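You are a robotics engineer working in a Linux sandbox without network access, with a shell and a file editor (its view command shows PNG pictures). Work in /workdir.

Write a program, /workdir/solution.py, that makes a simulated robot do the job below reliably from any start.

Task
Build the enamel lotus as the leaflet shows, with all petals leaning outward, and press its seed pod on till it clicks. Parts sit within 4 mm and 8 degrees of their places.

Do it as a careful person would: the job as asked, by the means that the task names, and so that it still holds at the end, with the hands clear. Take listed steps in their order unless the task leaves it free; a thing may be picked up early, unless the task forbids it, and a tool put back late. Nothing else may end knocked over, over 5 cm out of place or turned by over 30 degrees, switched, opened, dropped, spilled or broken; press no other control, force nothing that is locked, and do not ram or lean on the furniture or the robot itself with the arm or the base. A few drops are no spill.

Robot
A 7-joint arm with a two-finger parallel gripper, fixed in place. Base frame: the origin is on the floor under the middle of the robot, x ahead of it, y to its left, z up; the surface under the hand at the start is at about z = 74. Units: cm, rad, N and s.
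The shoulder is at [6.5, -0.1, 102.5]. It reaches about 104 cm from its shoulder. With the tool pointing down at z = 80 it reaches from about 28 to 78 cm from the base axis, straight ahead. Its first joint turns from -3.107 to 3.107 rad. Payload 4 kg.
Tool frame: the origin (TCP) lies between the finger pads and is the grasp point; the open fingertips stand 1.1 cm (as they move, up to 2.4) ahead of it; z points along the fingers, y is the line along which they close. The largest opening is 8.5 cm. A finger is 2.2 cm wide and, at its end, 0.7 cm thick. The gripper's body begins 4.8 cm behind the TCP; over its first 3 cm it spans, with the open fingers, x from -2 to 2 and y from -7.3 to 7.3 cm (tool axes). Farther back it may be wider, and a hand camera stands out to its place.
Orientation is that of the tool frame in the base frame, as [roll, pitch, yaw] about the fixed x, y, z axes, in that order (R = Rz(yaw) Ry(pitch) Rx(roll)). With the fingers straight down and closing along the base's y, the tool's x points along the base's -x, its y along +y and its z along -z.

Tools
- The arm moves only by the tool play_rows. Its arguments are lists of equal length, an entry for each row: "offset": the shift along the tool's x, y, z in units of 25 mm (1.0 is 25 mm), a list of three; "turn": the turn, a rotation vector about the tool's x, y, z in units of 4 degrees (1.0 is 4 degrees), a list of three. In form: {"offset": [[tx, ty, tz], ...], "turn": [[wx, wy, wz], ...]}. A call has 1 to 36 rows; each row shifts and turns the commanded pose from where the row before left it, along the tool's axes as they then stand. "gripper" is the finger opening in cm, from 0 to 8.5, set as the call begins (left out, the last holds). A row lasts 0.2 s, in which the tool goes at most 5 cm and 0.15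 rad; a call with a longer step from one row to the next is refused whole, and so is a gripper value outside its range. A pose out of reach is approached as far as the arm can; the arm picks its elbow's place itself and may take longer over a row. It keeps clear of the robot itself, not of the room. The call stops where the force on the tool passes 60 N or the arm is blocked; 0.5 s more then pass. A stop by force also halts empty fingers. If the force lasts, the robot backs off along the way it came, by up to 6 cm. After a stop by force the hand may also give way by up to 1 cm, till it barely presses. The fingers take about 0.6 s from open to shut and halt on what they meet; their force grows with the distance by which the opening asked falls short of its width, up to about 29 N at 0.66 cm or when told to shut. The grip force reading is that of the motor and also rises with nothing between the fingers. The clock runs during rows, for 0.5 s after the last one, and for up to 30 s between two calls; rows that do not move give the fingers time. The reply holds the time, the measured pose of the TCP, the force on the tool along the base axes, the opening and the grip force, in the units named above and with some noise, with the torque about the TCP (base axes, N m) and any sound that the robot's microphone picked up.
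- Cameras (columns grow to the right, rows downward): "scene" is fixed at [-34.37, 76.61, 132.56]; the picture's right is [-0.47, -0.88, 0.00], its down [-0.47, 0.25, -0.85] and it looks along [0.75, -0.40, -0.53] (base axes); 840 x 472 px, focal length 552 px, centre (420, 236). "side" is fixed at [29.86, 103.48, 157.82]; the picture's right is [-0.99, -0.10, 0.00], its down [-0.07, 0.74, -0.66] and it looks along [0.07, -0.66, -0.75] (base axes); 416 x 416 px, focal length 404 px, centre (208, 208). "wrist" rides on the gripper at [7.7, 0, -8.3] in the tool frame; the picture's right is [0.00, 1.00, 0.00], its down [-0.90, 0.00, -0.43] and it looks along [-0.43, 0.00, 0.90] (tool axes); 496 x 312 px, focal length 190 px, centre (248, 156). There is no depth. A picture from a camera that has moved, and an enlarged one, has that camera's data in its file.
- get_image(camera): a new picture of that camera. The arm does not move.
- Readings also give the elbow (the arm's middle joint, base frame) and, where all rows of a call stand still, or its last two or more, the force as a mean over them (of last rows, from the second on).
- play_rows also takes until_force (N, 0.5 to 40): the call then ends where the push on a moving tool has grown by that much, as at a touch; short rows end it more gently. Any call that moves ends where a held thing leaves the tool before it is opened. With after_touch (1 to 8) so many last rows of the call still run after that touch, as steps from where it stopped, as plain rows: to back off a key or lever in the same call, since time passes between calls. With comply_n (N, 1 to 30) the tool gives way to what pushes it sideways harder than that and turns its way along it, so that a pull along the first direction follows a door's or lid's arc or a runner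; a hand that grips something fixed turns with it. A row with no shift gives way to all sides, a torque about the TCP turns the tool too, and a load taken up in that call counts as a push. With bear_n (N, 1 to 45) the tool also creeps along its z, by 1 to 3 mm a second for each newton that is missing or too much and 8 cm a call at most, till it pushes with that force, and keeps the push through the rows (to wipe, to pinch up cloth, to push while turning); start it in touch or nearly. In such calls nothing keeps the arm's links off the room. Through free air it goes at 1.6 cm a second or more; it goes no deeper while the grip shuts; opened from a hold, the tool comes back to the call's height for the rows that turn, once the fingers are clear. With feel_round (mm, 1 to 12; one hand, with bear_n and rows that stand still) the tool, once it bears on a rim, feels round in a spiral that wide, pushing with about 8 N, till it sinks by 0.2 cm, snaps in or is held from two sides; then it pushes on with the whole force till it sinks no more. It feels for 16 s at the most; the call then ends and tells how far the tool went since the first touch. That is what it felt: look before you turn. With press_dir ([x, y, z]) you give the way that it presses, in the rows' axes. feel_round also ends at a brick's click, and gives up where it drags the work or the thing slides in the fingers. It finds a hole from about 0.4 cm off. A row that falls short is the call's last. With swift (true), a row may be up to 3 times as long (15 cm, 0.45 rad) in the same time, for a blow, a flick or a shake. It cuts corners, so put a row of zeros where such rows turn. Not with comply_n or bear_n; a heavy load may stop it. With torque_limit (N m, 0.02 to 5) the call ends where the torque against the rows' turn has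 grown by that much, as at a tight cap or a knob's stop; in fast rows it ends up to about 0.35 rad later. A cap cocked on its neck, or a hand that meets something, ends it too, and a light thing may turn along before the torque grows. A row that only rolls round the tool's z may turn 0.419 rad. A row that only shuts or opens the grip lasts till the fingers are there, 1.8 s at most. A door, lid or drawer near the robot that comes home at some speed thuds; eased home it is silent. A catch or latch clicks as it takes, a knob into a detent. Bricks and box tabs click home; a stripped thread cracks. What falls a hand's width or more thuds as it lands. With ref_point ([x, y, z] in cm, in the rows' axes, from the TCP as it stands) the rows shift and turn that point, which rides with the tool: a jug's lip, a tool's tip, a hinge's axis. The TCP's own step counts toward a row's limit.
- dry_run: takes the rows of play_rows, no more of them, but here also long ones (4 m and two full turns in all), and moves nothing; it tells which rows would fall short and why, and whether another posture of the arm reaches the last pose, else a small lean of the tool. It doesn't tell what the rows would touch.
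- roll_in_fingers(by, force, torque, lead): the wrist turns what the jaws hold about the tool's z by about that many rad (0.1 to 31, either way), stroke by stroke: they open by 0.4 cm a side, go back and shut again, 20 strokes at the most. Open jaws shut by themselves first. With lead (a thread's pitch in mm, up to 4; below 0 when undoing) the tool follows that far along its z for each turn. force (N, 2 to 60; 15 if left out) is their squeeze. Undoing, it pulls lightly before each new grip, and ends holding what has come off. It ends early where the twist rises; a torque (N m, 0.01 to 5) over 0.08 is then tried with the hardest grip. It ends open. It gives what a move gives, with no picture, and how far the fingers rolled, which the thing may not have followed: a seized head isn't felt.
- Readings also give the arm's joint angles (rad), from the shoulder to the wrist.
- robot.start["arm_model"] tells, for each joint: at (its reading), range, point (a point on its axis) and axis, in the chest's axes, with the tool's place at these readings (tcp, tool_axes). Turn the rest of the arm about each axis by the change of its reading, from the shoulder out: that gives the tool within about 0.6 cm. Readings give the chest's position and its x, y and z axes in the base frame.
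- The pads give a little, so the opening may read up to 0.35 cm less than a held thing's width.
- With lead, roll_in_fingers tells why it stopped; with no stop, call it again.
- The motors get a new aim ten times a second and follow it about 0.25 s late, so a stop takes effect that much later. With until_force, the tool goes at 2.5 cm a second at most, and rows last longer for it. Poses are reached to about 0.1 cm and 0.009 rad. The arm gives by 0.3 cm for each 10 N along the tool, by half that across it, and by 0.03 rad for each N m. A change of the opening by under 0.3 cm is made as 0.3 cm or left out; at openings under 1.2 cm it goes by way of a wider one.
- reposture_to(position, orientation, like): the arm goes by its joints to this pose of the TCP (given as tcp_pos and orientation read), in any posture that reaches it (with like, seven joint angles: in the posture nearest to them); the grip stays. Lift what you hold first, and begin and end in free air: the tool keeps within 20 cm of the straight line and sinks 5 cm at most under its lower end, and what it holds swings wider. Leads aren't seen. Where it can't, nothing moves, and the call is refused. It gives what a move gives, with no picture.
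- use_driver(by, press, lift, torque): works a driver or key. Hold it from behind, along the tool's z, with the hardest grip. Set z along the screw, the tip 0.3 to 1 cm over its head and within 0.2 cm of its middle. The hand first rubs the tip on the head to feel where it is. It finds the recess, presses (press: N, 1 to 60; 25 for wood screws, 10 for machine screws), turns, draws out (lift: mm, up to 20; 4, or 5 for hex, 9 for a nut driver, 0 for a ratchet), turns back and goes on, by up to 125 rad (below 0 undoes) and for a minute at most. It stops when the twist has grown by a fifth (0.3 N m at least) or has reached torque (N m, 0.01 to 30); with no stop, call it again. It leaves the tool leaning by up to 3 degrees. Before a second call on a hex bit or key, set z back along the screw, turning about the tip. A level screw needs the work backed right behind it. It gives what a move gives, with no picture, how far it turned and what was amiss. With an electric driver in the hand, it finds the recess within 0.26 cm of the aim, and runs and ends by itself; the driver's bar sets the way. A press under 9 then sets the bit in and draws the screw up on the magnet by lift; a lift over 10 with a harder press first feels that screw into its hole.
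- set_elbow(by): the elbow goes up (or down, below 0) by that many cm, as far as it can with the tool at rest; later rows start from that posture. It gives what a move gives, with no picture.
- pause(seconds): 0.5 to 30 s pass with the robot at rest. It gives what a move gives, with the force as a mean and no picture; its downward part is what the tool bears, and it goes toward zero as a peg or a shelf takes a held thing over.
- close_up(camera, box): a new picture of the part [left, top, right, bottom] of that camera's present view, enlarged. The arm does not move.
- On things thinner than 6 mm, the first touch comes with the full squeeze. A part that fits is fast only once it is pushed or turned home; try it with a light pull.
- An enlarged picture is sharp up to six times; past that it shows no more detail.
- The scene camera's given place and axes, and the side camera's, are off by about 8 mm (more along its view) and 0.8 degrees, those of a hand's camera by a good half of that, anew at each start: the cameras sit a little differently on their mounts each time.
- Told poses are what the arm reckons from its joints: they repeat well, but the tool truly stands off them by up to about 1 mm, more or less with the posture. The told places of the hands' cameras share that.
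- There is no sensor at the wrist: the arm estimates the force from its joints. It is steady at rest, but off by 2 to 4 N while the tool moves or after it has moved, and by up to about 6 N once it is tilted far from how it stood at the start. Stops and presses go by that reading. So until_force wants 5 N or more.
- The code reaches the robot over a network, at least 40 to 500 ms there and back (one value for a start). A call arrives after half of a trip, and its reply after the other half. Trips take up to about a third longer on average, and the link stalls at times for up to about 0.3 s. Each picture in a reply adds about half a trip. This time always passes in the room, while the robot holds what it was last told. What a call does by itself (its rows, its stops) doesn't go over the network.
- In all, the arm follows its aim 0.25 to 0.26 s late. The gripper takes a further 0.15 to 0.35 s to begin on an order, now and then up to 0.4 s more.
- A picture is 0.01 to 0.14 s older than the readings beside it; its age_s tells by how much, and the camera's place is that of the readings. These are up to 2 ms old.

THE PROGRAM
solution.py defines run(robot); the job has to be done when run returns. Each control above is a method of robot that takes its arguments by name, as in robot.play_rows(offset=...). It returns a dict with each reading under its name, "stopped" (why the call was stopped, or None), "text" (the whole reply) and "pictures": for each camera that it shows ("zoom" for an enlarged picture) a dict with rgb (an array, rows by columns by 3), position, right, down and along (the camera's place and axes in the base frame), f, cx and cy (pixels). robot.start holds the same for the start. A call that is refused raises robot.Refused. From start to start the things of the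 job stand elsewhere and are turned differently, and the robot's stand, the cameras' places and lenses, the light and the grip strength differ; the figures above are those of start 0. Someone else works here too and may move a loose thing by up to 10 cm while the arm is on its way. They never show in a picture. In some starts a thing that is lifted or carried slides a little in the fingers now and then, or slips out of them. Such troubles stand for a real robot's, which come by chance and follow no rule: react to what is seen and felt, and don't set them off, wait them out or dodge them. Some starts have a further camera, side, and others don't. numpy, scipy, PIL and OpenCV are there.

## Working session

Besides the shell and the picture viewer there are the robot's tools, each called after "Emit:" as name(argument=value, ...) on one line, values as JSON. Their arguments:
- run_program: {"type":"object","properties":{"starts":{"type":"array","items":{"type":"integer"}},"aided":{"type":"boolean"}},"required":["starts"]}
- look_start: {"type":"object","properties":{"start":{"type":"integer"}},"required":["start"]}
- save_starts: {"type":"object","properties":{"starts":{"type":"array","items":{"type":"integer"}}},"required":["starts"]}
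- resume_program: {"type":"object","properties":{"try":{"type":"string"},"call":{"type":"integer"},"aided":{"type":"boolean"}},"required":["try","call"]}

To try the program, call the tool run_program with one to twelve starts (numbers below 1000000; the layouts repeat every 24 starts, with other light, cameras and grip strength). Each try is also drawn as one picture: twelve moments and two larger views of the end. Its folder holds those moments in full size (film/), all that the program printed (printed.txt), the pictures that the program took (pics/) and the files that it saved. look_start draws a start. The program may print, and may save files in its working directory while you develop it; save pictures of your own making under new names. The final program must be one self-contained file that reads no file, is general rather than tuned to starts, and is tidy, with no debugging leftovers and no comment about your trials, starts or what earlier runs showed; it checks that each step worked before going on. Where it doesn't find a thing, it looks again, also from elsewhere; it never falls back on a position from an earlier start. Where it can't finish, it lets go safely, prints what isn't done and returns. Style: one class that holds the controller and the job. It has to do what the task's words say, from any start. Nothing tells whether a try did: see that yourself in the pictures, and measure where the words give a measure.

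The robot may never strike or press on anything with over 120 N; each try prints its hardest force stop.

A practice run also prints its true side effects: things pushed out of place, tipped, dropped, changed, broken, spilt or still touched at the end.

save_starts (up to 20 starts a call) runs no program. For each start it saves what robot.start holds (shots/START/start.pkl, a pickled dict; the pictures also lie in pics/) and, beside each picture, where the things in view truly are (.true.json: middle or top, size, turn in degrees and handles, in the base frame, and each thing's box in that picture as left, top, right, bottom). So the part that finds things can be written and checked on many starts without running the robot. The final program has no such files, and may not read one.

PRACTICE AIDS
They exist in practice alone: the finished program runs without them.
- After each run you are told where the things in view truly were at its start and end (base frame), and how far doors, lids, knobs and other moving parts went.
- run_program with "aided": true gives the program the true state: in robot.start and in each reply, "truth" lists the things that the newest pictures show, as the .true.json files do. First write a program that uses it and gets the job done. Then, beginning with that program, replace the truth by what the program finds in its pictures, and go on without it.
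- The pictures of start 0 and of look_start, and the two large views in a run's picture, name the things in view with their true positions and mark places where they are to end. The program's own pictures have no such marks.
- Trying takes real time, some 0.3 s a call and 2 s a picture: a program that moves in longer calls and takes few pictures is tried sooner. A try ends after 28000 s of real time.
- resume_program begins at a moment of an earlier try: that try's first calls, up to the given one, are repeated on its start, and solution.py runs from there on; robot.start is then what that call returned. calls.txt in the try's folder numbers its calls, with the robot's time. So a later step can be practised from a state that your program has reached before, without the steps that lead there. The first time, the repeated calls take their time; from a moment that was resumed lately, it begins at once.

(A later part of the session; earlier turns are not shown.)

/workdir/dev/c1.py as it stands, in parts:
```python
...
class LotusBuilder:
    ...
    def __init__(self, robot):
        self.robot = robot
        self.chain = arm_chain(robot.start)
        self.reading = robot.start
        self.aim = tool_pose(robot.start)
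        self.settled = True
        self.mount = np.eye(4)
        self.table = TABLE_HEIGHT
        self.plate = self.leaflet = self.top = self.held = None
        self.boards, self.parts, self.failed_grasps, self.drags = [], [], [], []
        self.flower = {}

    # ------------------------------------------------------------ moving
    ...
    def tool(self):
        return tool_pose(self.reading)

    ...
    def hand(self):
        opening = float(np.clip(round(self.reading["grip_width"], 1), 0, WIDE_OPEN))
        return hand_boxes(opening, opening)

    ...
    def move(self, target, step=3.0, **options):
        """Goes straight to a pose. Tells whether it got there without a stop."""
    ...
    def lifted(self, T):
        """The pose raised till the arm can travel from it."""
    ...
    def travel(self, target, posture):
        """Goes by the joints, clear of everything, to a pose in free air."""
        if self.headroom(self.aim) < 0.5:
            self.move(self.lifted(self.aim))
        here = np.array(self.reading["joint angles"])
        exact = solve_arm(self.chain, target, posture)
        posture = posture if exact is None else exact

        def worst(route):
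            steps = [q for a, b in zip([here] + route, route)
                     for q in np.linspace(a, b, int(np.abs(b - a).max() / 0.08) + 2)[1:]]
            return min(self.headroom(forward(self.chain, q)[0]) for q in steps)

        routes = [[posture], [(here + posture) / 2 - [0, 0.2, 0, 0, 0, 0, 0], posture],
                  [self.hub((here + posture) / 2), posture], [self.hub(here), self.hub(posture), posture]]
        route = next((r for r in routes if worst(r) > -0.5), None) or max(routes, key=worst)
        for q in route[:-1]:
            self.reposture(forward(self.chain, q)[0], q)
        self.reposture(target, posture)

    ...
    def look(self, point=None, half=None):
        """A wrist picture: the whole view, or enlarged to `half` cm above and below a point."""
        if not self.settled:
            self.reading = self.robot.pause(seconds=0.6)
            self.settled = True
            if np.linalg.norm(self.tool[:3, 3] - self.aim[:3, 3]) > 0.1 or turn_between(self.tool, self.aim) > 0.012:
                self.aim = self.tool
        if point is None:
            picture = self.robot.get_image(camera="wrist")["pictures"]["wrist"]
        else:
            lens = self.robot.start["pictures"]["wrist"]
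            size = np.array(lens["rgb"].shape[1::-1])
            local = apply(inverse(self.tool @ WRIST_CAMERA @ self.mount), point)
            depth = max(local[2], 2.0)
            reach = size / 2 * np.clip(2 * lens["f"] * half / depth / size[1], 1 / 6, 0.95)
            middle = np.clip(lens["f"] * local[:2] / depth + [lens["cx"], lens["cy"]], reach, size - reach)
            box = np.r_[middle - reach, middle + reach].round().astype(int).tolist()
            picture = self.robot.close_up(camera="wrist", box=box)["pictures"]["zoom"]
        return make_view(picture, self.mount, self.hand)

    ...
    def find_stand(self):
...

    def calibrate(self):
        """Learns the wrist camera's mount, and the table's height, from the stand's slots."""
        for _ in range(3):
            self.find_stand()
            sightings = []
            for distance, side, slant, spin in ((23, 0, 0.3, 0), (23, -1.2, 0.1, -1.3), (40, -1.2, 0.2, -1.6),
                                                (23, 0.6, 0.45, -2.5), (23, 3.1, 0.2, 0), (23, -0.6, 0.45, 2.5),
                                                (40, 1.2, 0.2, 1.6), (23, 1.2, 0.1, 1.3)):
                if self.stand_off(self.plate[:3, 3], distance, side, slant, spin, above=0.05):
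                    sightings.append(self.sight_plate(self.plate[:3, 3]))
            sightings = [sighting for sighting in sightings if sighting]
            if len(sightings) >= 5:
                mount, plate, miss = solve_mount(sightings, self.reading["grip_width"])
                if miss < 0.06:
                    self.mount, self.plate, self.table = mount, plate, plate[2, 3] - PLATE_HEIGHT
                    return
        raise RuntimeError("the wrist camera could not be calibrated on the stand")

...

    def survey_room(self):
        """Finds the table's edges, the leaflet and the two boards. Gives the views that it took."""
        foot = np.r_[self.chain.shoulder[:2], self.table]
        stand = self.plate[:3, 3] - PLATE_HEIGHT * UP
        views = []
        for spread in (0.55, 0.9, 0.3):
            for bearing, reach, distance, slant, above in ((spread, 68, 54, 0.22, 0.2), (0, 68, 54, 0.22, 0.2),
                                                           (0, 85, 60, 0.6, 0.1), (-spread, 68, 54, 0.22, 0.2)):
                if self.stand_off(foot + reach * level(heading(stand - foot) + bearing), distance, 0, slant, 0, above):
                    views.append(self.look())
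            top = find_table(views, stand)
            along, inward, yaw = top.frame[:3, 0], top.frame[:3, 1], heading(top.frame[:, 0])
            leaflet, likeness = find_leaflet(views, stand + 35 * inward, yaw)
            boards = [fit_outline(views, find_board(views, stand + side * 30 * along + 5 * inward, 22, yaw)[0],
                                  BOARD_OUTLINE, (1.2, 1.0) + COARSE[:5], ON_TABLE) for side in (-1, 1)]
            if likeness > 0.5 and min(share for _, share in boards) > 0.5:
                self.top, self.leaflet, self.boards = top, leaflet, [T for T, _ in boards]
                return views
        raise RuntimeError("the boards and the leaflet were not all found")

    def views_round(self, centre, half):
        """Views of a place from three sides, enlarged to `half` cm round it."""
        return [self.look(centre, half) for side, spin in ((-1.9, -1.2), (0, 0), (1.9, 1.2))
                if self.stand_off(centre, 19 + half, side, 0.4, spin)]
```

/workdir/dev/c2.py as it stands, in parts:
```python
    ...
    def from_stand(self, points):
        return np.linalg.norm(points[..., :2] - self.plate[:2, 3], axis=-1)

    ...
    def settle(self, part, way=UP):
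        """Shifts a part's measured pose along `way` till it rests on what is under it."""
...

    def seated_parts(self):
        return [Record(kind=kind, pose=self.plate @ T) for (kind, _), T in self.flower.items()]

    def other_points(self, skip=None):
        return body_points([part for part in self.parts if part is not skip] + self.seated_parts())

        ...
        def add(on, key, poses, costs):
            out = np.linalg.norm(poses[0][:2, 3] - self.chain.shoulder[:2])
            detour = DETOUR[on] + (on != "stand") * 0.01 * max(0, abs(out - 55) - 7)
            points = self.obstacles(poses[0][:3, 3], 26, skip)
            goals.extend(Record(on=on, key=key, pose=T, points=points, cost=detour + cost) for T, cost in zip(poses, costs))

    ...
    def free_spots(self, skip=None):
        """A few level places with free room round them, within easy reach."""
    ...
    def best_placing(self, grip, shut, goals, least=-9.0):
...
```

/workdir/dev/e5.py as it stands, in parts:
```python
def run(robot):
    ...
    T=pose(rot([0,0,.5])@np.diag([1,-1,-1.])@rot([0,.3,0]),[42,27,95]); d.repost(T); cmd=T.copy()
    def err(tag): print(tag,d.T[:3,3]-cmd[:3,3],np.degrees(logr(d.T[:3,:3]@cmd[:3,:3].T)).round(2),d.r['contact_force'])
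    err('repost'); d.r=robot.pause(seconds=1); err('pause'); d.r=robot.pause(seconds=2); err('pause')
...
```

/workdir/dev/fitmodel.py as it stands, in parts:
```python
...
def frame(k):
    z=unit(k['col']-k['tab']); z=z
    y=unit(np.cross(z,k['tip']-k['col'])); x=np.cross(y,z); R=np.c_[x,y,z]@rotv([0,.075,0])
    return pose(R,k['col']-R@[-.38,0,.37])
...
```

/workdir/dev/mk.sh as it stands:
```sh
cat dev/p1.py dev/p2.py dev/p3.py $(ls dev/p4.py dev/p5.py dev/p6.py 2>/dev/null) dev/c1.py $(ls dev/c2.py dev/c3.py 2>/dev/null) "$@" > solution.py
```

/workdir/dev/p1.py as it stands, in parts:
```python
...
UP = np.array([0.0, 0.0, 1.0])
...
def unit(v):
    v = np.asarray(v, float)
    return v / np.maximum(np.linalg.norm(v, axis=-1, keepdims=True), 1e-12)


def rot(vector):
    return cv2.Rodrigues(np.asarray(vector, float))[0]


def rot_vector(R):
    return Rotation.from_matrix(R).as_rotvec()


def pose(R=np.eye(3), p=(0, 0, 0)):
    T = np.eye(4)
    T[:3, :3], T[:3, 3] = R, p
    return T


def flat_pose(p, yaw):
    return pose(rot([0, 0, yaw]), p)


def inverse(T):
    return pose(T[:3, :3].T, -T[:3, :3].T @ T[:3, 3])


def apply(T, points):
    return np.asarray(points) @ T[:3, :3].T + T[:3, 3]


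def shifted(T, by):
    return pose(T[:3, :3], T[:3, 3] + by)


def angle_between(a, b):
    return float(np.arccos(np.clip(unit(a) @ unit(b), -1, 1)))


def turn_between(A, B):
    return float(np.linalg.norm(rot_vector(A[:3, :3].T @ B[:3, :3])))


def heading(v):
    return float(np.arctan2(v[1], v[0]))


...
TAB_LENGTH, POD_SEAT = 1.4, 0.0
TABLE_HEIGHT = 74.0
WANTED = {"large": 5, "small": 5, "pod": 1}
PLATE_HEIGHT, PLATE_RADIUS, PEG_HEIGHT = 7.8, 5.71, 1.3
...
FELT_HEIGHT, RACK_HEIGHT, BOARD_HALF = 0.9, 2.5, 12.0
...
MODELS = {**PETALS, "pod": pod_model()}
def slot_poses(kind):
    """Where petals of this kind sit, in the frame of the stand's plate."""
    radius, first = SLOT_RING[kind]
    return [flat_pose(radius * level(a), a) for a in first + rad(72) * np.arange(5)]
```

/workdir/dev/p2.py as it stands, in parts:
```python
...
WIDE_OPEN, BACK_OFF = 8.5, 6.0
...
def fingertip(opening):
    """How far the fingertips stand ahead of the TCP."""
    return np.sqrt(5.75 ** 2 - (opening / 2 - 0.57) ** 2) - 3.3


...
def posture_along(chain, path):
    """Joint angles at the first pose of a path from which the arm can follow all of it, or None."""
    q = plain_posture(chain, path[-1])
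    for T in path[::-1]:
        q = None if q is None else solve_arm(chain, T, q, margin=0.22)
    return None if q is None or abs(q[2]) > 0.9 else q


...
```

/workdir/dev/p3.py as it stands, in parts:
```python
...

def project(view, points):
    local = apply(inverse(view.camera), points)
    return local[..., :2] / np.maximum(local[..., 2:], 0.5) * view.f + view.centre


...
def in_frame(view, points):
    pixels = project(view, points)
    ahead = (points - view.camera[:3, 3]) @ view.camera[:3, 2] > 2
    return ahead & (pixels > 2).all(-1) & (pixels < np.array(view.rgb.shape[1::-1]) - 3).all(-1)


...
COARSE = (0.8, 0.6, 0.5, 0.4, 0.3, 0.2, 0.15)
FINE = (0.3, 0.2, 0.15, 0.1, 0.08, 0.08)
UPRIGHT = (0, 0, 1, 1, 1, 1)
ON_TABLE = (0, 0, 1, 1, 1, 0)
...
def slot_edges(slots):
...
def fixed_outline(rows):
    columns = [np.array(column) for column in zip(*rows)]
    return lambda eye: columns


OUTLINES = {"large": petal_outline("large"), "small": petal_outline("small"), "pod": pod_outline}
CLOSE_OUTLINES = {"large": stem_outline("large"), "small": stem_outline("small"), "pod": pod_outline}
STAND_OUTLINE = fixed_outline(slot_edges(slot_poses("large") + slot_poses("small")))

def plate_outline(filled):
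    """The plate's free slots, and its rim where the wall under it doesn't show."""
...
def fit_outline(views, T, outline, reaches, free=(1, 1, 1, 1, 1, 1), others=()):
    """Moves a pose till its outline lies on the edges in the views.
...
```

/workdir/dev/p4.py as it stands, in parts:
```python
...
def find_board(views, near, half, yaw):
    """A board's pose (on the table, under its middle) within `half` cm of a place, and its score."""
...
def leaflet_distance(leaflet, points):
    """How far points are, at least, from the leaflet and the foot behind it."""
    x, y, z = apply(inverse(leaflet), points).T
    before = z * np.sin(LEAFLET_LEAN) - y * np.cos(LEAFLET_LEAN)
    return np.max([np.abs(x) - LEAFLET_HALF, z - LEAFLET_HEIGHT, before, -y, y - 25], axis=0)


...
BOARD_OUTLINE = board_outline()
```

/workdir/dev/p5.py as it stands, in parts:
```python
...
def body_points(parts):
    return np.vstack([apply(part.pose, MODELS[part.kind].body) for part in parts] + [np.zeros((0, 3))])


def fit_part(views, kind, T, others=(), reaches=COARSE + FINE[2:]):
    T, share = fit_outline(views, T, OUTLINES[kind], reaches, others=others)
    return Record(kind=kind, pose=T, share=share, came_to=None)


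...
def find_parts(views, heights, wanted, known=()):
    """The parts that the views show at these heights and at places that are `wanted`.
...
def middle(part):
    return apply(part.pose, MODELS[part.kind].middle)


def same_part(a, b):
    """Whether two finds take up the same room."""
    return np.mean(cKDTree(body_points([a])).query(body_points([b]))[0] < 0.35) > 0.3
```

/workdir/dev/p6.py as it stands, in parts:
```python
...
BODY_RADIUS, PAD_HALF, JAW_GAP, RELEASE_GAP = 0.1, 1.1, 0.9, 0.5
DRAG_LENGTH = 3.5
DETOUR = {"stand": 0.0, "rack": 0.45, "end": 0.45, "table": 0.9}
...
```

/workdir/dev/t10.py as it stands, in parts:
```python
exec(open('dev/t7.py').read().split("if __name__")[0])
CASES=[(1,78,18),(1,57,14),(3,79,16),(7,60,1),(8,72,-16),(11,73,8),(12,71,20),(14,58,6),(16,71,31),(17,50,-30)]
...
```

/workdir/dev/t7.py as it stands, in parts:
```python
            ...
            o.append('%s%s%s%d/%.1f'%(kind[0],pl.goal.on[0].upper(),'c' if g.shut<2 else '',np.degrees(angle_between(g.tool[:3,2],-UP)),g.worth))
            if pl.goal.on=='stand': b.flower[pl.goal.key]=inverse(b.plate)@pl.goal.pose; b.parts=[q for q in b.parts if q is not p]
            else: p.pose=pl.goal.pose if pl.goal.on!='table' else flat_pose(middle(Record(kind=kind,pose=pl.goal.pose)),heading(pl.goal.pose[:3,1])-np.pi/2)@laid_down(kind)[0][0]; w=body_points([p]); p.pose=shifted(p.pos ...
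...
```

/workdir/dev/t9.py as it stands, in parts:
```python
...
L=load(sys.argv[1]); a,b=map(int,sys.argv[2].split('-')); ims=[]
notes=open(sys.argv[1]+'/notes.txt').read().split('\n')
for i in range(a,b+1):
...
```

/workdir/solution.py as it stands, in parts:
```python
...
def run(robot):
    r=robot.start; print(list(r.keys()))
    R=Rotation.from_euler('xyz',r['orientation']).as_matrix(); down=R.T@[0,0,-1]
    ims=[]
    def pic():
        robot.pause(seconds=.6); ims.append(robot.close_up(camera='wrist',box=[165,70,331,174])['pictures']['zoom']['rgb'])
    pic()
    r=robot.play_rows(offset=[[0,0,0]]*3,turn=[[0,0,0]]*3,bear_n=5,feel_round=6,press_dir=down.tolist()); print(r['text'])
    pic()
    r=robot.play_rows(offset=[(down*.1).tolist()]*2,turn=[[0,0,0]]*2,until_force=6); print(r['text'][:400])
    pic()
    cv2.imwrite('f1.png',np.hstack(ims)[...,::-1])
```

```bash
cd /workdir; cat > dev/c3.py <<'E'

    # ------------------------------------------------------------ keeping track of the parts

    def examine(self, centre, half):
        """Looks at a place on the table from three sides and renews what is known of the boards and parts there."""
        centre = np.r_[centre[:2], self.table]
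        views = self.views_round(centre, half)
        for k, board in enumerate(self.boards):
            if np.linalg.norm(board[:3, 3] - centre) < half + BOARD_HALF:
                self.boards[k] = self.sight_board(views, board)

        def here(point):
            return (np.linalg.norm(point[:2] - centre[:2]) < 1.25 * half and point[2] < self.table + PLATE_HEIGHT
                    and self.from_stand(point) > 5 and leaflet_distance(self.leaflet, point[None])[0] > 0.5)

        return self.note_parts(views, self.table + np.arange(0.3, 6, 0.5), here)

    def sight_board(self, views, board):
        """A board's pose by these views. It is sought round about where it doesn't show in its place."""
        others = self.other_points()
        T, share = fit_outline(views, board, BOARD_OUTLINE, COARSE, ON_TABLE, others)
        if share < 0.35:
            T = find_board(views, board[:3, 3], 12, heading(board[:, 0]))[0]
            T, share = fit_outline(views, T, BOARD_OUTLINE, (1.2, 1.0) + COARSE, ON_TABLE, others)
        return T if share > 0.5 and sum(in_frame(view, T[None, :3, 3])[0] for view in views) else board

    def note_parts(self, views, heights, here):
        """Replaces the loose parts that are `here` by those that the views show. Gives the doubtful places."""
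        elsewhere = [part for part in self.parts if not here(middle(part))]
        found, doubts = find_parts(views, heights, here, elsewhere + self.seated_parts())
        for part in found:
            self.settle(part)
            part.came_to = next((old.came_to for old in self.parts
                                 if np.linalg.norm(middle(old) - middle(part)) < 2.5), None)
        self.parts = elsewhere + found
        return doubts

    def count(self, kind):
        return sum(part.kind == kind for part in self.parts + self.seated_parts())

    def search(self, kinds):
        """Goes over the table till all parts of these kinds are accounted for."""
        stand = apply(inverse(self.top.frame), self.plate[:3, 3])[0]
        places = [(board[:3, 3], 21) for board in self.boards]
        places += [(apply(self.top.frame, [stand + x, y, 0]), 21) for y in (14, 38) for x in (0, -24, 24, -50, 50)]
        while places and any(self.count(kind) < WANTED[kind] for kind in kinds):
            centre, half = places.pop(0)
            doubts = self.examine(centre, half)
            if half > 20:
                places[1:1] = [(doubt, 9) for doubt in doubts[:1]]

    def renew(self, view, part):
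        """Fits a part and its neighbours anew to a close view. Tells whether it lies as it was thought to."""
        for other in sorted(self.parts, key=lambda p: np.linalg.norm(middle(p) - middle(part))):
            if np.linalg.norm(middle(other) - middle(part)) < 9:
                fit = fit_part([view], other.kind, other.pose, self.other_points(other), COARSE[1:] + FINE[2:])
                if fit.share > 0.55 and alike(fit, other, 0.9, 0.25):
                    other.pose = fit.pose
                    self.settle(other, unit(view.camera[:3, 3] - middle(other)))
                elif other is part:
                    return False
        return True

    # ------------------------------------------------------------ keeping track of the flower

    def next_kind(self):
        """The kind of part that the leaflet asks for next, or None."""
        return next((kind for kind, k in SEATS if (kind, k) not in self.flower), None)

    def is_seated(self, views, key, tolerance=0.4):
        seat = Record(kind=key[0], pose=self.plate @ SEATS[key])
        others = body_points(self.parts + self.seated_parts(but=key))
        fit = fit_part(views, seat.kind, seat.pose, others, COARSE[2:] + FINE[2:])
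        return fit.share > 0.45 and alike(fit, seat, tolerance, tolerance / 2.5)

    def sight_stand(self, views, hidden):
        """Corrects the plate's pose by these views. Tells whether the stand is where it was."""
        plate, share = fit_outline(views, self.plate, plate_outline(self.flower), FINE, ON_TABLE, hidden)
        if share > 0.5:
            self.plate = plate
        return share > 0.5 or any(self.is_seated(views, key, 0.6) for key in sorted(self.flower))

    def follow_stand(self):
        """Finds the stand again after it was moved: by the petals on it, or by its plate."""
        last = self.plate[:3, 3]
        found = find_parts(self.views_round(last, 18), last[2] + np.arange(0.5, 3, 0.5),
                           lambda point: self.from_stand(point) < 20)[0]
        plates = [part.pose @ inverse(SEATS[part.kind, 0]) for part in found
                  if part.kind in PETALS and part.pose[2, 2] > 0.96 and abs(part.pose[2, 3] - last[2]) < 0.7]
        if plates:
            yaw = np.angle(sum(np.exp(5j * heading(T[:, 0])) for T in plates)) / 5
            self.plate = flat_pose(np.r_[np.median([T[:2, 3] for T in plates], axis=0), last[2]], yaw)
        else:
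            self.find_stand()
            self.plate[2, 3] = last[2]
        self.flower = set()

    def inspect_flower(self):
        """Looks at the stand from three sides, and notes what sits in its place and what lies loose on it."""
        views = self.views_round(self.plate[:3, 3] + 2 * UP, 10)
        if not self.sight_stand(views, self.other_points()):
            self.follow_stand()
            views = self.views_round(self.plate[:3, 3] + 2 * UP, 10)
        for _ in range(2):
            self.flower = {key for key in SEATS if self.is_seated(views, key)}
        self.sight_stand(views, self.other_points())
        self.note_parts(views, self.plate[2, 3] + np.arange(0.3, 8, 0.6),
                        lambda point: self.from_stand(point) < 11 and point[2] > self.plate[2, 3])
        self.flower_in_doubt = False

    # ------------------------------------------------------------ the part in the fingers

    def look_at_held(self, also=None):
        """A close view of the part in the fingers, with room for a place near it."""
        held = self.held
        centre = apply(self.tool @ held.grip, 0.8 * MODELS[held.kind].middle)
        return self.look(centre if also is None else (3 * centre + also) / 4, 5.5)

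    def fit_held(self, view):
        """How the part lies in the fingers, by its painted edges in one view."""
        held = self.held
        if self.reading["grip_width"] < 0.3:
            raise RuntimeError("the part has left the fingers")
        pads = (fingertip(held.shut) - 0.5) * UP
        best = Record(share=0.0)
        for slide, pitch in product(((0, 0, 0), (0, 0, 0.8), (0.8, 0, 0), (-0.8, 0, 0)),
                                    (0, 0.3, -0.3, 0.6, -0.6, 1.0, -1.0, 1.5, -1.5)):
            R = rot([0, pitch, 0])
            start = view.tool @ pose(R, pads - R @ pads + slide) @ held.grip
            best = max(best, fit_part([view], held.kind, start), key=lambda fit: fit.share)
            if best.share > 0.7 or (best.share > 0.55 and pitch < 0):
                break
        if best.share < 0.5:
            raise RuntimeError("the part in the fingers can't be made out")
        return inverse(view.tool) @ best.pose

    def sight_held(self, view):
        """Measures how the part lies in the fingers, by this view and the last two if it has not slid since."""
        held, rough, view = self.held, self.fit_held(view), from_tool(view)
        eye = apply(inverse(rough), view.camera[:3, 3])
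        edges = OUTLINES[held.kind](eye)[0]
        slid = np.abs(project(view, apply(rough, edges)) - project(view, apply(held.rough, edges))).max()
        held.views = [view] + (held.views[:2] if slid * np.linalg.norm(eye) / view.f < 0.12 else [])
        held.rough = rough
        held.grip = shifted(fit_outline(held.views, rough, CLOSE_OUTLINES[held.kind], CLOSE)[0], held.error)

    def held_points(self):
        return apply(self.tool @ self.held.grip, MODELS[self.held.kind].body)

    def holding_at(self, goal, rise):
        """The tool's pose that holds the part so far over a goal."""
        return shifted(goal.pose, rise * UP) @ inverse(self.held.grip)

    # ------------------------------------------------------------ taking

    def go(self, target, **options):
        if not self.move(target, **options):
            raise RuntimeError("the hand did not get where it was sent")

    def come_near(self, part, hover, posture):
        """Takes the hand to a pose near a part and looks. Tells whether the part is still there."""
        self.travel(self.lifted(hover), posture)
        self.go(hover, until_force=12)
        if self.renew(self.look(middle(part), 7), part):
            return True
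        self.look_again(middle(part), 14)
        return False

    def look_again(self, place, half):
        self.flower_in_doubt |= bool(self.from_stand(place) < 11)
        self.examine(place, half)

    def fetch(self, kind):
        """Takes up the part of this kind that is best to be had, or draws one into the open."""
        if not any(part.kind == kind for part in self.parts):
            self.search([kind])
        parts = [part for part in self.parts if part.kind == kind]
        if not parts:
            self.flower_in_doubt = True
            raise RuntimeError(f"a {NAMES[kind]} is not to be found")
        plan = self.plan(parts)
        drag = None if plan and plan.worth > LEAST_WORTH else next(filter(None, map(self.plan_drag, parts)), None)
        if drag and (plan is None or sum(np.linalg.norm(spot - drag.spot) < 5 for spot, _ in self.drags) < 2):
            self.drag(drag)
        elif plan:
            self.take(plan)
        else:
            self.look_again(middle(parts[0]), 9)
            raise RuntimeError(f"no {NAMES[kind]} can be got at")

    def take(self, plan):
        grasp, part = plan.grasp, plan.grasp.part
        self.grip(grasp.shut + JAW_GAP)
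        tried = grasp.tool
        if not self.come_near(part, shifted(tried, -BACK_OFF * tried[:3, 2]), plan.posture):
            return
        plan = self.plan([part], near=tried)
        self.failed_grasps.append(tried)
        if plan is None:
            return
        grasp = plan.grasp
        self.go(shifted(grasp.tool, -2.5 * grasp.tool[:3, 2]), gripper=grasp.shut + JAW_GAP)
        self.move(grasp.tool, step=0.4, until_force=8)
        width = self.grip(0) if np.linalg.norm(self.tool[:3, 3] - grasp.tool[:3, 3]) < 0.25 else 0.0
        if not grasp.shut - 0.7 < width < grasp.shut + 0.6:
            self.let_go(grasp.shut + JAW_GAP)
            self.look_again(middle(part), 9)
            raise RuntimeError(f"the fingers did not close on the {NAMES[part.kind]}")
        self.parts = [other for other in self.parts if other is not part]
        grip = inverse(self.tool) @ part.pose
        self.held = Record(kind=part.kind, shut=grasp.shut, grip=grip, rough=grip, views=[], error=np.zeros(3),
                           came_from=part.came_to, setbacks=0)
        self.go(shifted(self.aim, 3 * UP), step=0.5)
        self.failed_grasps.pop()
        self.go(self.lifted(self.aim))

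    def drag(self, drag):
        """Puts the shut fingertips lightly on a part and draws it along."""
        self.grip(0)
        if not self.come_near(drag.part, shifted(drag.tool, BACK_OFF * UP), drag.posture):
            return
        self.drags.append((drag.spot, drag.way))
        self.go(shifted(drag.tool, 0.8 * UP), until_force=8)
        self.move(shifted(drag.tool, -0.8 * UP), step=0.1, until_force=5)
        self.move(shifted(self.aim, DRAG_LENGTH * drag.way), step=0.25, bear_n=5,
                  press_dir=(self.aim[:3, :3].T @ -UP).tolist())
        self.aim = self.tool
        self.go(shifted(self.aim, 3 * UP), step=0.6)
        self.look_again(drag.spot + DRAG_LENGTH / 2 * drag.way, 9)

    def let_go(self, opening):
        """Opens the fingers a little and draws them back."""
        self.grip(min(opening, WIDE_OPEN))
        self.held = None
        self.move(shifted(self.aim, -2.0 * self.aim[:3, 2]), step=0.5)
        self.move(shifted(self.aim, (2 - BACK_OFF) * self.aim[:3, 2]), step=1.5)

    # ------------------------------------------------------------ placing

    def deliver(self):
        """Takes the part in the fingers to the best place that its hold allows."""
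        held = self.held
        if held.setbacks > 3:
            self.put_away()
            return
        self.sight_held(self.look_at_held())
        goals = self.goals(held.kind)
        if held.setbacks > 1 or self.flower_in_doubt or held.kind != self.next_kind():
            goals = [goal for goal in goals if goal.on == "table"]
        for goal in goals:
            goal.cost += goal.on == held.came_from
        placing = self.best_placing(held.grip, held.shut, goals)
        if placing is None:
            self.put_away()
            return
        goal = placing.goal
        self.travel(self.lifted(self.holding_at(goal, 5)), placing.posture)
        self.sight_held(self.look_at_held())
        if goal.on in ("table", "end"):
            self.set_down(goal)
            return
        self.sight_goal(goal)
        if held.kind == "pod":
            self.press_on(goal)
        else:
            self.insert(goal)
        self.let_go(self.reading["grip_width"] + RELEASE_GAP + 0.1)
        if goal.on == "rack":
            self.parts.append(Record(kind=held.kind, pose=goal.pose, came_to="rack"))
        else:
            self.flower.add(goal.key)
            view = self.look(apply(goal.pose, MODELS[held.kind].middle), 6.5)
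            self.flower_in_doubt = not self.is_seated([view], goal.key, 0.6) or self.next_kind() != held.kind

    def sight_goal(self, goal):
        """Corrects a goal by where the stand or the rack shows from above it."""
        view = self.look(goal.pose[:3, 3], 11)
        hidden = np.vstack([self.other_points(), self.held_points()])
        if goal.on == "stand":
            local = inverse(self.plate) @ goal.pose
            if not self.sight_stand([view], hidden):
                self.flower_in_doubt = True
                raise RuntimeError("the stand is not where it was")
            goal.pose = self.plate @ local
        else:
            board = self.boards[goal.key]
            T, share = fit_outline([view], board, BOARD_OUTLINE, COARSE[1:] + FINE[2:], ON_TABLE, hidden)
            if share < 0.35:
                self.held.setbacks += 1
                raise RuntimeError("the rack is not where it was")
            goal.pose, self.boards[goal.key] = T @ inverse(board) @ goal.pose, T

    def line_up(self, goal, height):
        """Brings the part's lower end to just over a slot or the peg, looking as it goes."""
        for rise in (2.2, 0.9):
            self.go(self.holding_at(goal, height + rise), step=1.2, until_force=10)
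            view = self.look_at_held(goal.pose[:3, 3])
            self.sight_held(view)
            if self.held.kind in PETALS:
                hidden = np.vstack([self.other_points(), self.held_points()])
                T, share = fit_outline([view], goal.pose, SLOT_OUTLINE, FINE, (0, 0, 0, 1, 1, 0), hidden)
                goal.pose = T if share > 0.75 else goal.pose

    def push_tab(self, goal, depth, aside, force):
        """Lowers the tab into its slot. Gives the depth that it has reached by the picture."""
        held = self.held
        self.move(shifted(self.holding_at(goal, TAB_LENGTH - depth), aside), step=0.15, until_force=force)
        view = self.look_at_held(goal.pose[:3, 3])
        slid = apply(self.fit_held(view), TAB_END) - apply(held.rough, TAB_END)
        return goal.pose[2, 3] - apply(view.tool, apply(held.grip, TAB_END) + slid)[2]

    def insert(self, goal):
        """Puts the petal's tab into a slot.

        One view tells least how far away the tab is. Where it meets the surface, the touch tells that.
        """
        held, touch = self.held, None
        for nudge in ((0, 0), (0, 0), (0.2, 0), (-0.2, 0), (0, 0.17), (0, -0.17), (0.38, 0), (-0.38, 0)):
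            self.line_up(goal, TAB_LENGTH)
            if touch is not None:
                end = apply(held.grip, TAB_END)
                ray = unit(end - held.views[0].camera[:3, 3])
                error = (goal.pose[2, 3] - apply(touch, end)[2]) / min(touch[2, :3] @ ray, -0.5)
                error = np.clip(error, -0.4, 0.4) * ray
                held.grip, held.error = shifted(held.grip, error), held.error + error
            aside = goal.pose[:3, :2] @ nudge
            self.go(shifted(self.holding_at(goal, TAB_LENGTH + 0.45), aside), step=0.5)
            depth = self.push_tab(goal, 0.8, aside, 6)
            if depth > 0.5 and self.push_tab(goal, TAB_LENGTH - 0.05, aside, 10) > 1.0:
                return
            touch, held.views = (self.tool if depth < 0.4 else None), []
            self.go(shifted(self.aim, 1.5 * UP), step=0.4)
        raise RuntimeError("the tab does not find its slot")

    def press_on(self, goal):
        """Presses the pod onto its peg till it clicks."""
        self.line_up(goal, PEG_HEIGHT)
        self.go(self.holding_at(goal, PEG_HEIGHT + 0.3), step=0.5)
        down = (self.aim[:3, :3].T @ -UP).tolist()
        self.play([[0, 0, 0]] * 3, [[0, 0, 0]] * 3, bear_n=25, feel_round=5, press_dir=down)
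        self.aim = self.tool
        self.sight_held(self.look_at_held())

    def set_down(self, goal):
        kind = self.held.kind
        self.go(self.holding_at(goal, 2.5), until_force=10)
        self.sight_held(self.look_at_held())
        self.go(self.holding_at(goal, 1.0), step=1.0)
        self.move(self.holding_at(goal, 0.0), step=0.2, until_force=6)
        self.let_go(self.reading["grip_width"] + JAW_GAP)
        self.parts.append(Record(kind=kind, pose=goal.pose, came_to=goal.on))
        if goal.on == "table":
            self.examine(middle(self.parts[-1]), 8)

    def put_away(self):
        """Lowers whatever the fingers hold, however it lies in them, onto a free spot and lets go."""
        for spot in self.free_spots():
            T = pose(rot([0, 0, heading(self.chain.shoulder - spot)]) @ rot([0, np.pi, 0]),
                     spot + (fingertip(0.0) + 0.3) * UP)
            posture = posture_along(self.chain, [shifted(T, 18 * UP), T])
            if posture is not None:
                self.travel(shifted(T, 18 * UP), posture)
                self.move(shifted(T, 7 * UP))
                self.move(T, step=0.3, until_force=6)
                self.let_go(self.reading["grip_width"] + 2)
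                self.examine(spot, 10)
                return
        raise RuntimeError("there is no free spot for the part")

    # ------------------------------------------------------------ the job

    def recover(self):
        """After a setback: gets clear, and looks for the part if it has fallen."""
        place = self.tool[:3, 3]
        self.move(self.lifted(self.aim), step=1.5)
        if self.held and self.grip(0) < 0.3:
            self.held = None
            self.flower_in_doubt |= bool(self.from_stand(place) < 20)
            self.examine(place, 16)
        elif self.held:
            self.held.setbacks += 1

    def build(self):
        """Works through the leaflet. It ends with the flower checked, or when steps bring no more progress."""
        self.calibrate()
        self.survey_room()
        self.search(MODELS)
        most, idle, troubled = 0, 0, False
        while idle < PATIENCE:
            try:
                if troubled:
                    troubled = False
                    self.recover()
                elif self.held:
                    self.deliver()
                elif self.flower_in_doubt:
                    self.inspect_flower()
                elif self.next_kind():
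                    self.fetch(self.next_kind())
                else:
                    return
            except RuntimeError as setback:
                print(f"Setback: {setback}.")
                troubled = True
            idle = 0 if len(self.flower) > most else idle + 1
            most = max(most, len(self.flower))
        raise RuntimeError("repeated attempts brought no progress")
E
python - <<'E'
s=open('dev/c2.py').read()
s=s.replace('''    def seated_parts(self):
        return [Record(kind=kind, pose=self.plate @ T) for (kind, _), T in self.flower.items()]''','''    def seated_parts(self, but=None):
        return [Record(kind=key[0], pose=self.plate @ SEATS[key]) for key in sorted(self.flower) if key != but]''')
open('dev/c2.py','w').write(s)
s=open('dev/c1.py').read()
s=s.replace("        self.flower = {}\n","        self.flower, self.flower_in_doubt = set(), False\n")
open('dev/c1.py','w').write(s)
s=open('dev/p1.py').read()
s=s.replace('''TABLE_HEIGHT = 74.0''','''TAB_END = -TAB_LENGTH * UP
TABLE_HEIGHT = 74.0
NAMES = {"large": "large petal", "small": "small petal", "pod": "seed pod"}''')
s=s.rstrip('\n')+'''


# Where each part comes to rest on the plate, in the leaflet's order. A petal leans out by its slot's play.
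SEATS = {(kind, k): slot @ pose(rot([0, 0.055, 0]), [0.06, 0, 0.02])
         for kind in PETALS for k, slot in enumerate(slot_poses(kind))}
SEATS["pod", 0] = pose(p=POD_SEAT * UP)
'''
open('dev/p1.py','w').write(s)
s=open('dev/p3.py').read()
s=s.replace('''def project(view, points):''','''def from_tool(view):
    """The same view with its camera's pose given in the tool frame."""
    return Record(**{**vars(view), "camera": inverse(view.tool) @ view.camera, "tool": np.eye(4)})


def project(view, points):''')
s=s.replace('''UPRIGHT = (''','''CLOSE = (0.35, 0.3, 0.25, 0.2, 0.15, 0.12, 0.1, 0.1, 0.08, 0.08)
UPRIGHT = (''')
s=s.replace('''STAND_OUTLINE =''','''SLOT_OUTLINE = fixed_outline(slot_edges([np.eye(4)]))
STAND_OUTLINE =''',1)
open('dev/p3.py','w').write(s)
s=open('dev/p5.py').read()
s=s.replace('''def same_part(a, b):''','''def alike(a, b, shift, turn):
    """Whether two poses of a part agree within a shift and a turn. The pod's spin doesn't count."""
    turned = angle_between(a.pose[:3, 2], b.pose[:3, 2]) if a.kind == "pod" else turn_between(a.pose, b.pose)
    return np.linalg.norm(middle(a) - middle(b)) < shift and turned < turn


def same_part(a, b):''')
open('dev/p5.py','w').write(s)
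s=open('dev/p6.py').read()
s=s.replace("DRAG_LENGTH = 3.5","DRAG_LENGTH, LEAST_WORTH, PATIENCE = 3.5, -1.3, 40")
open('dev/p6.py','w').write(s)
s=open('dev/t7.py').read()
s=s.replace("b.flower[pl.goal.key]=inverse(b.plate)@pl.goal.pose","b.flower.add(pl.goal.key)")
open('dev/t7.py','w').write(s)
E
cat > dev/dbg.py <<'E'


import pickle, time, traceback, builtins
np.set_printoptions(precision=2, suppress=True, linewidth=200)
def ds(T): return f"{T[:3,3]} {Rotation.from_matrix(T[:3,:3]).as_euler('xyz',degrees=True).round(1)}"
class Stop(Exception): pass
class Dbg(LotusBuilder):
    tag = ''; limit = 9999; maxset = 7
    def __init__(self, robot):
        self.log = []; self.lines = []; self.short = []; self.states = []; self.t0 = time.time(); self.nset = 0
        super().__init__(robot)
    def note(self, *a): self.lines.append(f"{self.reading['time_s']:.0f} v{len(self.log)-1} " + ' '.join(str(x) for x in a))
    def look(self, point=None, half=None):
        v = super().look(point, half)
        self.log.append(dict(tag=self.tag, rgb=v.rgb.astype('u1'), f=v.f, centre=v.centre, told=v.told, mount=self.mount, gain=1, grip=self.reading['grip_width'], t=self.reading['time_s'], truth=self.reading.get('truth'), fits=[]))
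        return v
    def play(self, offsets, turns, **o):
        super().play(offsets, turns, **o); r = self.reading
        snd = [l for l in r['text'].split('\n') if any(w in l.lower() for w in ('sound', 'click', 'thud', 'heard', 'since'))]
        if r['stopped'] or snd or 'bear_n' in o or o.get('gripper') == 0 or o.get('until_force', 99) < 10:
            self.note('  play', {k: v for k, v in o.items() if k != 'press_dir'}, 'stop:', str(r['stopped'])[:75], 'F', r['contact_force'], 'w', r['grip_width'], 'z', r['tcp_pos'][2], *snd)
    def reposture(self, *a, **k):
        try: super().reposture(*a, **k)
        except RuntimeError: self.note('  reposture', self.reading['stopped'], self.reading['tcp_pos']); raise
    def tagged(name):
        def f(self, *a, **k):
            old, self.tag = self.tag, name
            if name in ('fetch', 'deliver', 'inspect_flower'):
                self.states.append(dict(v=len(self.log), name=name, held=self.held and Record(**{**vars(self.held), 'views': []}), **{k: pickle.loads(pickle.dumps(getattr(self, k))) for k in ('parts', 'flower', 'plate', 'boards', 'failed_grasps', 'drags')}))
                if len(self.states) > self.limit or self.nset > self.maxset: raise Stop()
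            if name in ('insert', 'set_down', 'press_on'): self.short.append(self.held.kind[0] + a[0].on[0].upper() + 'c' * int(self.held.shut < 2)); self.note(name, self.held.kind, a[0].on, a[0].key, ds(a[0].pose), 'tilt %d' % np.degrees(angle_between(self.tool[:3, 2], -UP)))
            if name in ('drag', 'put_away', 'follow_stand'): self.short.append(name.upper()); self.note(name, *([a[0].spot, a[0].way] if a else []))
            try:
                r = getattr(LotusBuilder, name)(self, *a, **k)
                if name in ('examine', 'inspect_flower'): self.note(name, *a, ' '.join('%s%.2f' % (p.kind[0], getattr(p, 'share', 0)) for p in self.parts), 'flower', len(self.flower)); self.short.append(name[0])
                return r
            except RuntimeError as e:
                if name in ('fetch', 'deliver', 'recover', 'inspect_flower'): self.note('SETBACK', e); self.short.append('!'); self.nset += 1
                raise
            finally: self.tag = old
        return f
    for _n in ('calibrate', 'survey_room', 'examine', 'fetch', 'deliver', 'insert', 'set_down', 'press_on', 'inspect_flower', 'drag', 'put_away', 'follow_stand', 'recover'):
        locals()[_n] = tagged(_n)
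    def plan(self, parts, near=None):
        p = super().plan(parts, near)
        if p:
            g = p.grasp; m = MODELS[g.part.kind]
            self.note('plan' if near is None else ' replan', g.part.kind, middle(g.part), '->', p.goal.on, 'shut', g.shut, 'worth %.2f %.2f' % (g.worth, p.worth), 'tilt %d' % np.degrees(angle_between(g.tool[:3, 2], -UP)), 'grip', ds(g.grip))
        else: self.note('plan NONE'); self.short.append('0')
        return p
    def renew(self, view, part):
        old = part.pose; ok = super().renew(view, part); self.log[-1]['fits'].append((part.kind, part.pose))
        self.note(' renew', ok, middle(part) - apply(old, MODELS[part.kind].middle), '%.1f' % np.degrees(turn_between(old, part.pose)))
        if not ok: self.short.append('?')
        return ok
    def sight_held(self, view):
        old = self.held.grip; super().sight_held(view); h = self.held; T = view.tool @ h.grip; self.log[-1]['fits'].append((h.kind, T))
        self.note('  held n%d %.2f' % (len(h.views), fit_part([view], h.kind, view.tool @ h.rough, (), FINE[-1:]).share), 'tab moved', apply(h.grip, TAB_END) - apply(old, TAB_END), 'turn', np.degrees(rot_vector(h.grip[:3, :3] @ old[:3, :3].T)).round(1), 'vs rough', apply(h.grip, TAB_END) - apply(h.rough, TAB_END), 'err', h.error)
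    def sight_goal(self, goal):
        old = goal.pose; super().sight_goal(goal); self.note('  goal', (inverse(old) @ goal.pose)[:2, 3], '%.1f' % np.degrees(turn_between(old, goal.pose)))
    def line_up(self, goal, h):
        old = goal.pose; super().line_up(goal, h); self.note('  slot', (inverse(old) @ goal.pose)[:2, 3])
    def push_tab(self, goal, depth, aside, force):
        d = super().push_tab(goal, depth, aside, force); self.note('  push', depth, 'reached %.2f' % d); self.log[-1]['fits'].append((self.held.kind, self.tool @ self.held.grip))
        if d < depth - .33: self.short[-1] += 'x'
        return d
    def is_seated(self, views, key, tolerance=0.4):
        ok = super().is_seated(views, key, tolerance)
        if key in self.flower or ok:
            seat = self.plate @ SEATS[key]; fit = fit_part(views, key[0], seat, body_points(self.parts + self.seated_parts(but=key)), COARSE[2:] + FINE[2:])
            l = f"{key} {ok} {fit.share:.2f} {ds(inverse(seat) @ fit.pose)}"
            if not any(l in x for x in self.lines[-12:]): self.note('  seated', l)
        return ok
    def dump(self, **more):
        open('notes.txt', 'w').write('\n'.join(self.lines) + '\n')
        pickle.dump(dict(views=self.log, states=self.states, mount=self.mount, plate=self.plate, boards=self.boards, top=self.top, leaflet=self.leaflet,
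                         start={k: v for k, v in self.robot.start.items() if k != 'pictures'}, **more), open('log.pkl', 'wb'))
def run(robot):
    b = Dbg(robot)
    try: b.build()
    except Stop: print('STOP')
    except Exception: print(traceback.format_exc()[-500:])
    print(' '.join(b.short), 'flower', len(b.flower), 'real', round(time.time() - b.t0)); b.dump()
E
cat > dev/podfirst.py <<'E'
Dbg.next_kind = lambda self: None if ('pod',0) in self.flower else 'pod'
Dbg.maxset = 3
E
sh dev/mk.sh dev/dbg.py dev/podfirst.py; python -m pyflakes solution.py 2>/dev/null | head; python -c "import solution"
```

```text
(no output)
```

Emit:
run_program(starts=[0,3])

```text
start 0: the program ran to its end; ended at 658 s after 290 calls; force stops 0; side effects: none; picture: runs/019_start0/film.png
truly, at the start (base frame, cm): lotus stand middle [38.8, 32.6, 78.5], turned 101.0 degrees; large petal middle [11.4, 58.5, 74.8], turned -51.0 degrees; large petal middle [33.6, 54.7, 75.2], turned 83.0 degrees; large petal middle [24.3, 48.7, 76.0], turned 20.0 degrees; large petal middle [21.9, 68.0, 75.0], turned -135.0 degrees; large petal middle [27.5, 73.0, 74.5], turned -126.0 degrees; small petal middle [60.0, 13.8, 79.1], turned 46.0 degrees; small petal middle [55.2, 11.5, 75.8], turned 15.0 degrees; small petal middle [64.3, 1.0, 74.7], turned 89.0 degrees; small petal middle [59.5, 7.9, 75.6], turned 11.0 degrees; small petal middle [87.0, 9.1, 74.5], turned -133.0 degrees; seed pod middle [73.4, 21.4, 76.4], turned -140.0 degrees; large petal board middle [26.6, 56.8, 75.2], turned -60.0 degrees
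truly, at the end (base frame, cm): lotus stand middle [38.8, 32.6, 78.5], turned 101.0 degrees; large petal middle [11.4, 58.5, 74.8], turned -51.0 degrees; large petal middle [33.6, 54.7, 75.2], turned 83.0 degrees; large petal middle [24.3, 48.7, 76.0], turned 20.0 degrees; large petal middle [21.9, 68.0, 75.0], turned -135.0 degrees; large petal middle [27.5, 73.0, 74.5], turned -126.0 degrees; small petal middle [60.0, 13.7, 79.1], turned 46.0 degrees; small petal middle [55.1, 11.4, 75.8], turned 15.0 degrees; small petal middle [64.3, 0.9, 74.6], turned 91.0 degrees; small petal middle [59.5, 7.9, 75.6], turned 12.0 degrees; small petal middle [87.0, 9.1, 74.5], turned -133.0 degrees; seed pod middle [38.8, 32.6, 84.1], turned 4.0 degrees; small petal board middle [71.3, 13.0, 75.2], turned -44.0 degrees; lotus leaflet middle [75.5, 48.3, 87.3], turned -54.0 degrees
Setback: the hand did not get where it was sent.
e e PUT_AWAY e PUT_AWAY e pE ? e pT e ! ? e pE pS i flower 1 real 376

start 3: the program ran to its end; ended at 2116 s after 1117 calls; force stops 0; side effects: none; picture: runs/019_start3/film.png
truly, at the start (base frame, cm): lotus stand middle [42.1, 26.5, 78.5], turned 57.0 degrees; large petal middle [34.5, 54.8, 75.0], turned -122.0 degrees; large petal middle [21.8, 65.5, 75.2], turned -30.0 degrees; large petal middle [24.9, 43.5, 75.2], turned -165.0 degrees; large petal middle [8.3, 54.9, 75.2], turned -55.0 degrees; large petal middle [29.5, 60.5, 74.7], turned 54.0 degrees; small petal middle [64.6, 28.7, 75.2], turned -34.0 degrees; small petal middle [62.4, 22.0, 76.2], turned 164.0 degrees; small petal middle [49.2, 10.0, 74.6], turned -28.0 degrees; small petal middle [77.9, 16.5, 74.5], turned -37.0 degrees; small petal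 middle [66.4, 17.7, 76.1], turned 27.0 degrees; seed pod middle [68.7, 3.6, 76.4], turned -18.0 degrees; small petal board middle [63.8, 12.9, 75.2], turned -57.0 degrees
truly, at the end (base frame, cm): lotus stand middle [42.1, 26.5, 78.5], turned 57.0 degrees; large petal middle [34.5, 54.8, 75.0], turned -122.0 degrees; large petal middle [21.8, 65.5, 75.2], turned -30.0 degrees; large petal middle [24.9, 43.5, 75.2], turned -165.0 degrees; large petal middle [8.3, 54.9, 75.2], turned -55.0 degrees; large petal middle [29.5, 60.5, 74.7], turned 54.0 degrees; small petal middle [64.6, 28.7, 75.2], turned -34.0 degrees; small petal middle [62.4, 22.0, 76.2], turned 164.0 degrees; small petal middle [49.2, 10.0, 74.6], turned -28.0 degrees; small petal middle [77.9, 16.5, 74.5], turned -37.0 degrees; small petal middle [66.4, 17.7, 76.1], turned 27.0 degrees; seed pod middle [-2.1, 58.1, 76.3], turned 37.0 degrees; large petal board middle [19.1, 52.5, 75.2], turned -40.0 degrees; large triangle middle [14.3, 81.6, 56.2], turned 73.0 degrees; puzzle board middle [27.4, 80.5, 54.0], turned -45.0 degrees
Setback: the hand did not get where it was sent.
Traceback (most recent call last):
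  File "solution.py", line 1960, in run
    try: b.build()
         ~~~~~~~^^
  File "solution.py", line 1880, in build
    raise RuntimeError("repeated attempts brought no progress")
RuntimeError: repeated attempts brought no progress

e e pE ! e 0 DRAG e 0 DRAG e 0 DRAG e 0 DRAG e 0 DRAG e 0 DRAG e 0 DRAG e 0 DRAG e 0 DRAG e 0 DRAG e 0 DRAG e 0 DRAG e 0 DRAG e pE ? e 0 DRAG e 0 DRAG e 0 DRAG e 0 DRAG e 0 DRAG e 0 DRAG e 0 DRAG e 0 DRAG e 0 DRAG e 0 DRAG e 0 DRAG e 0 DRAG e 0 DRAG e 0 DRAG e pE ? e 0 DRAG e 0 DRAG e 0 DRAG e flower 0 real 1135
```

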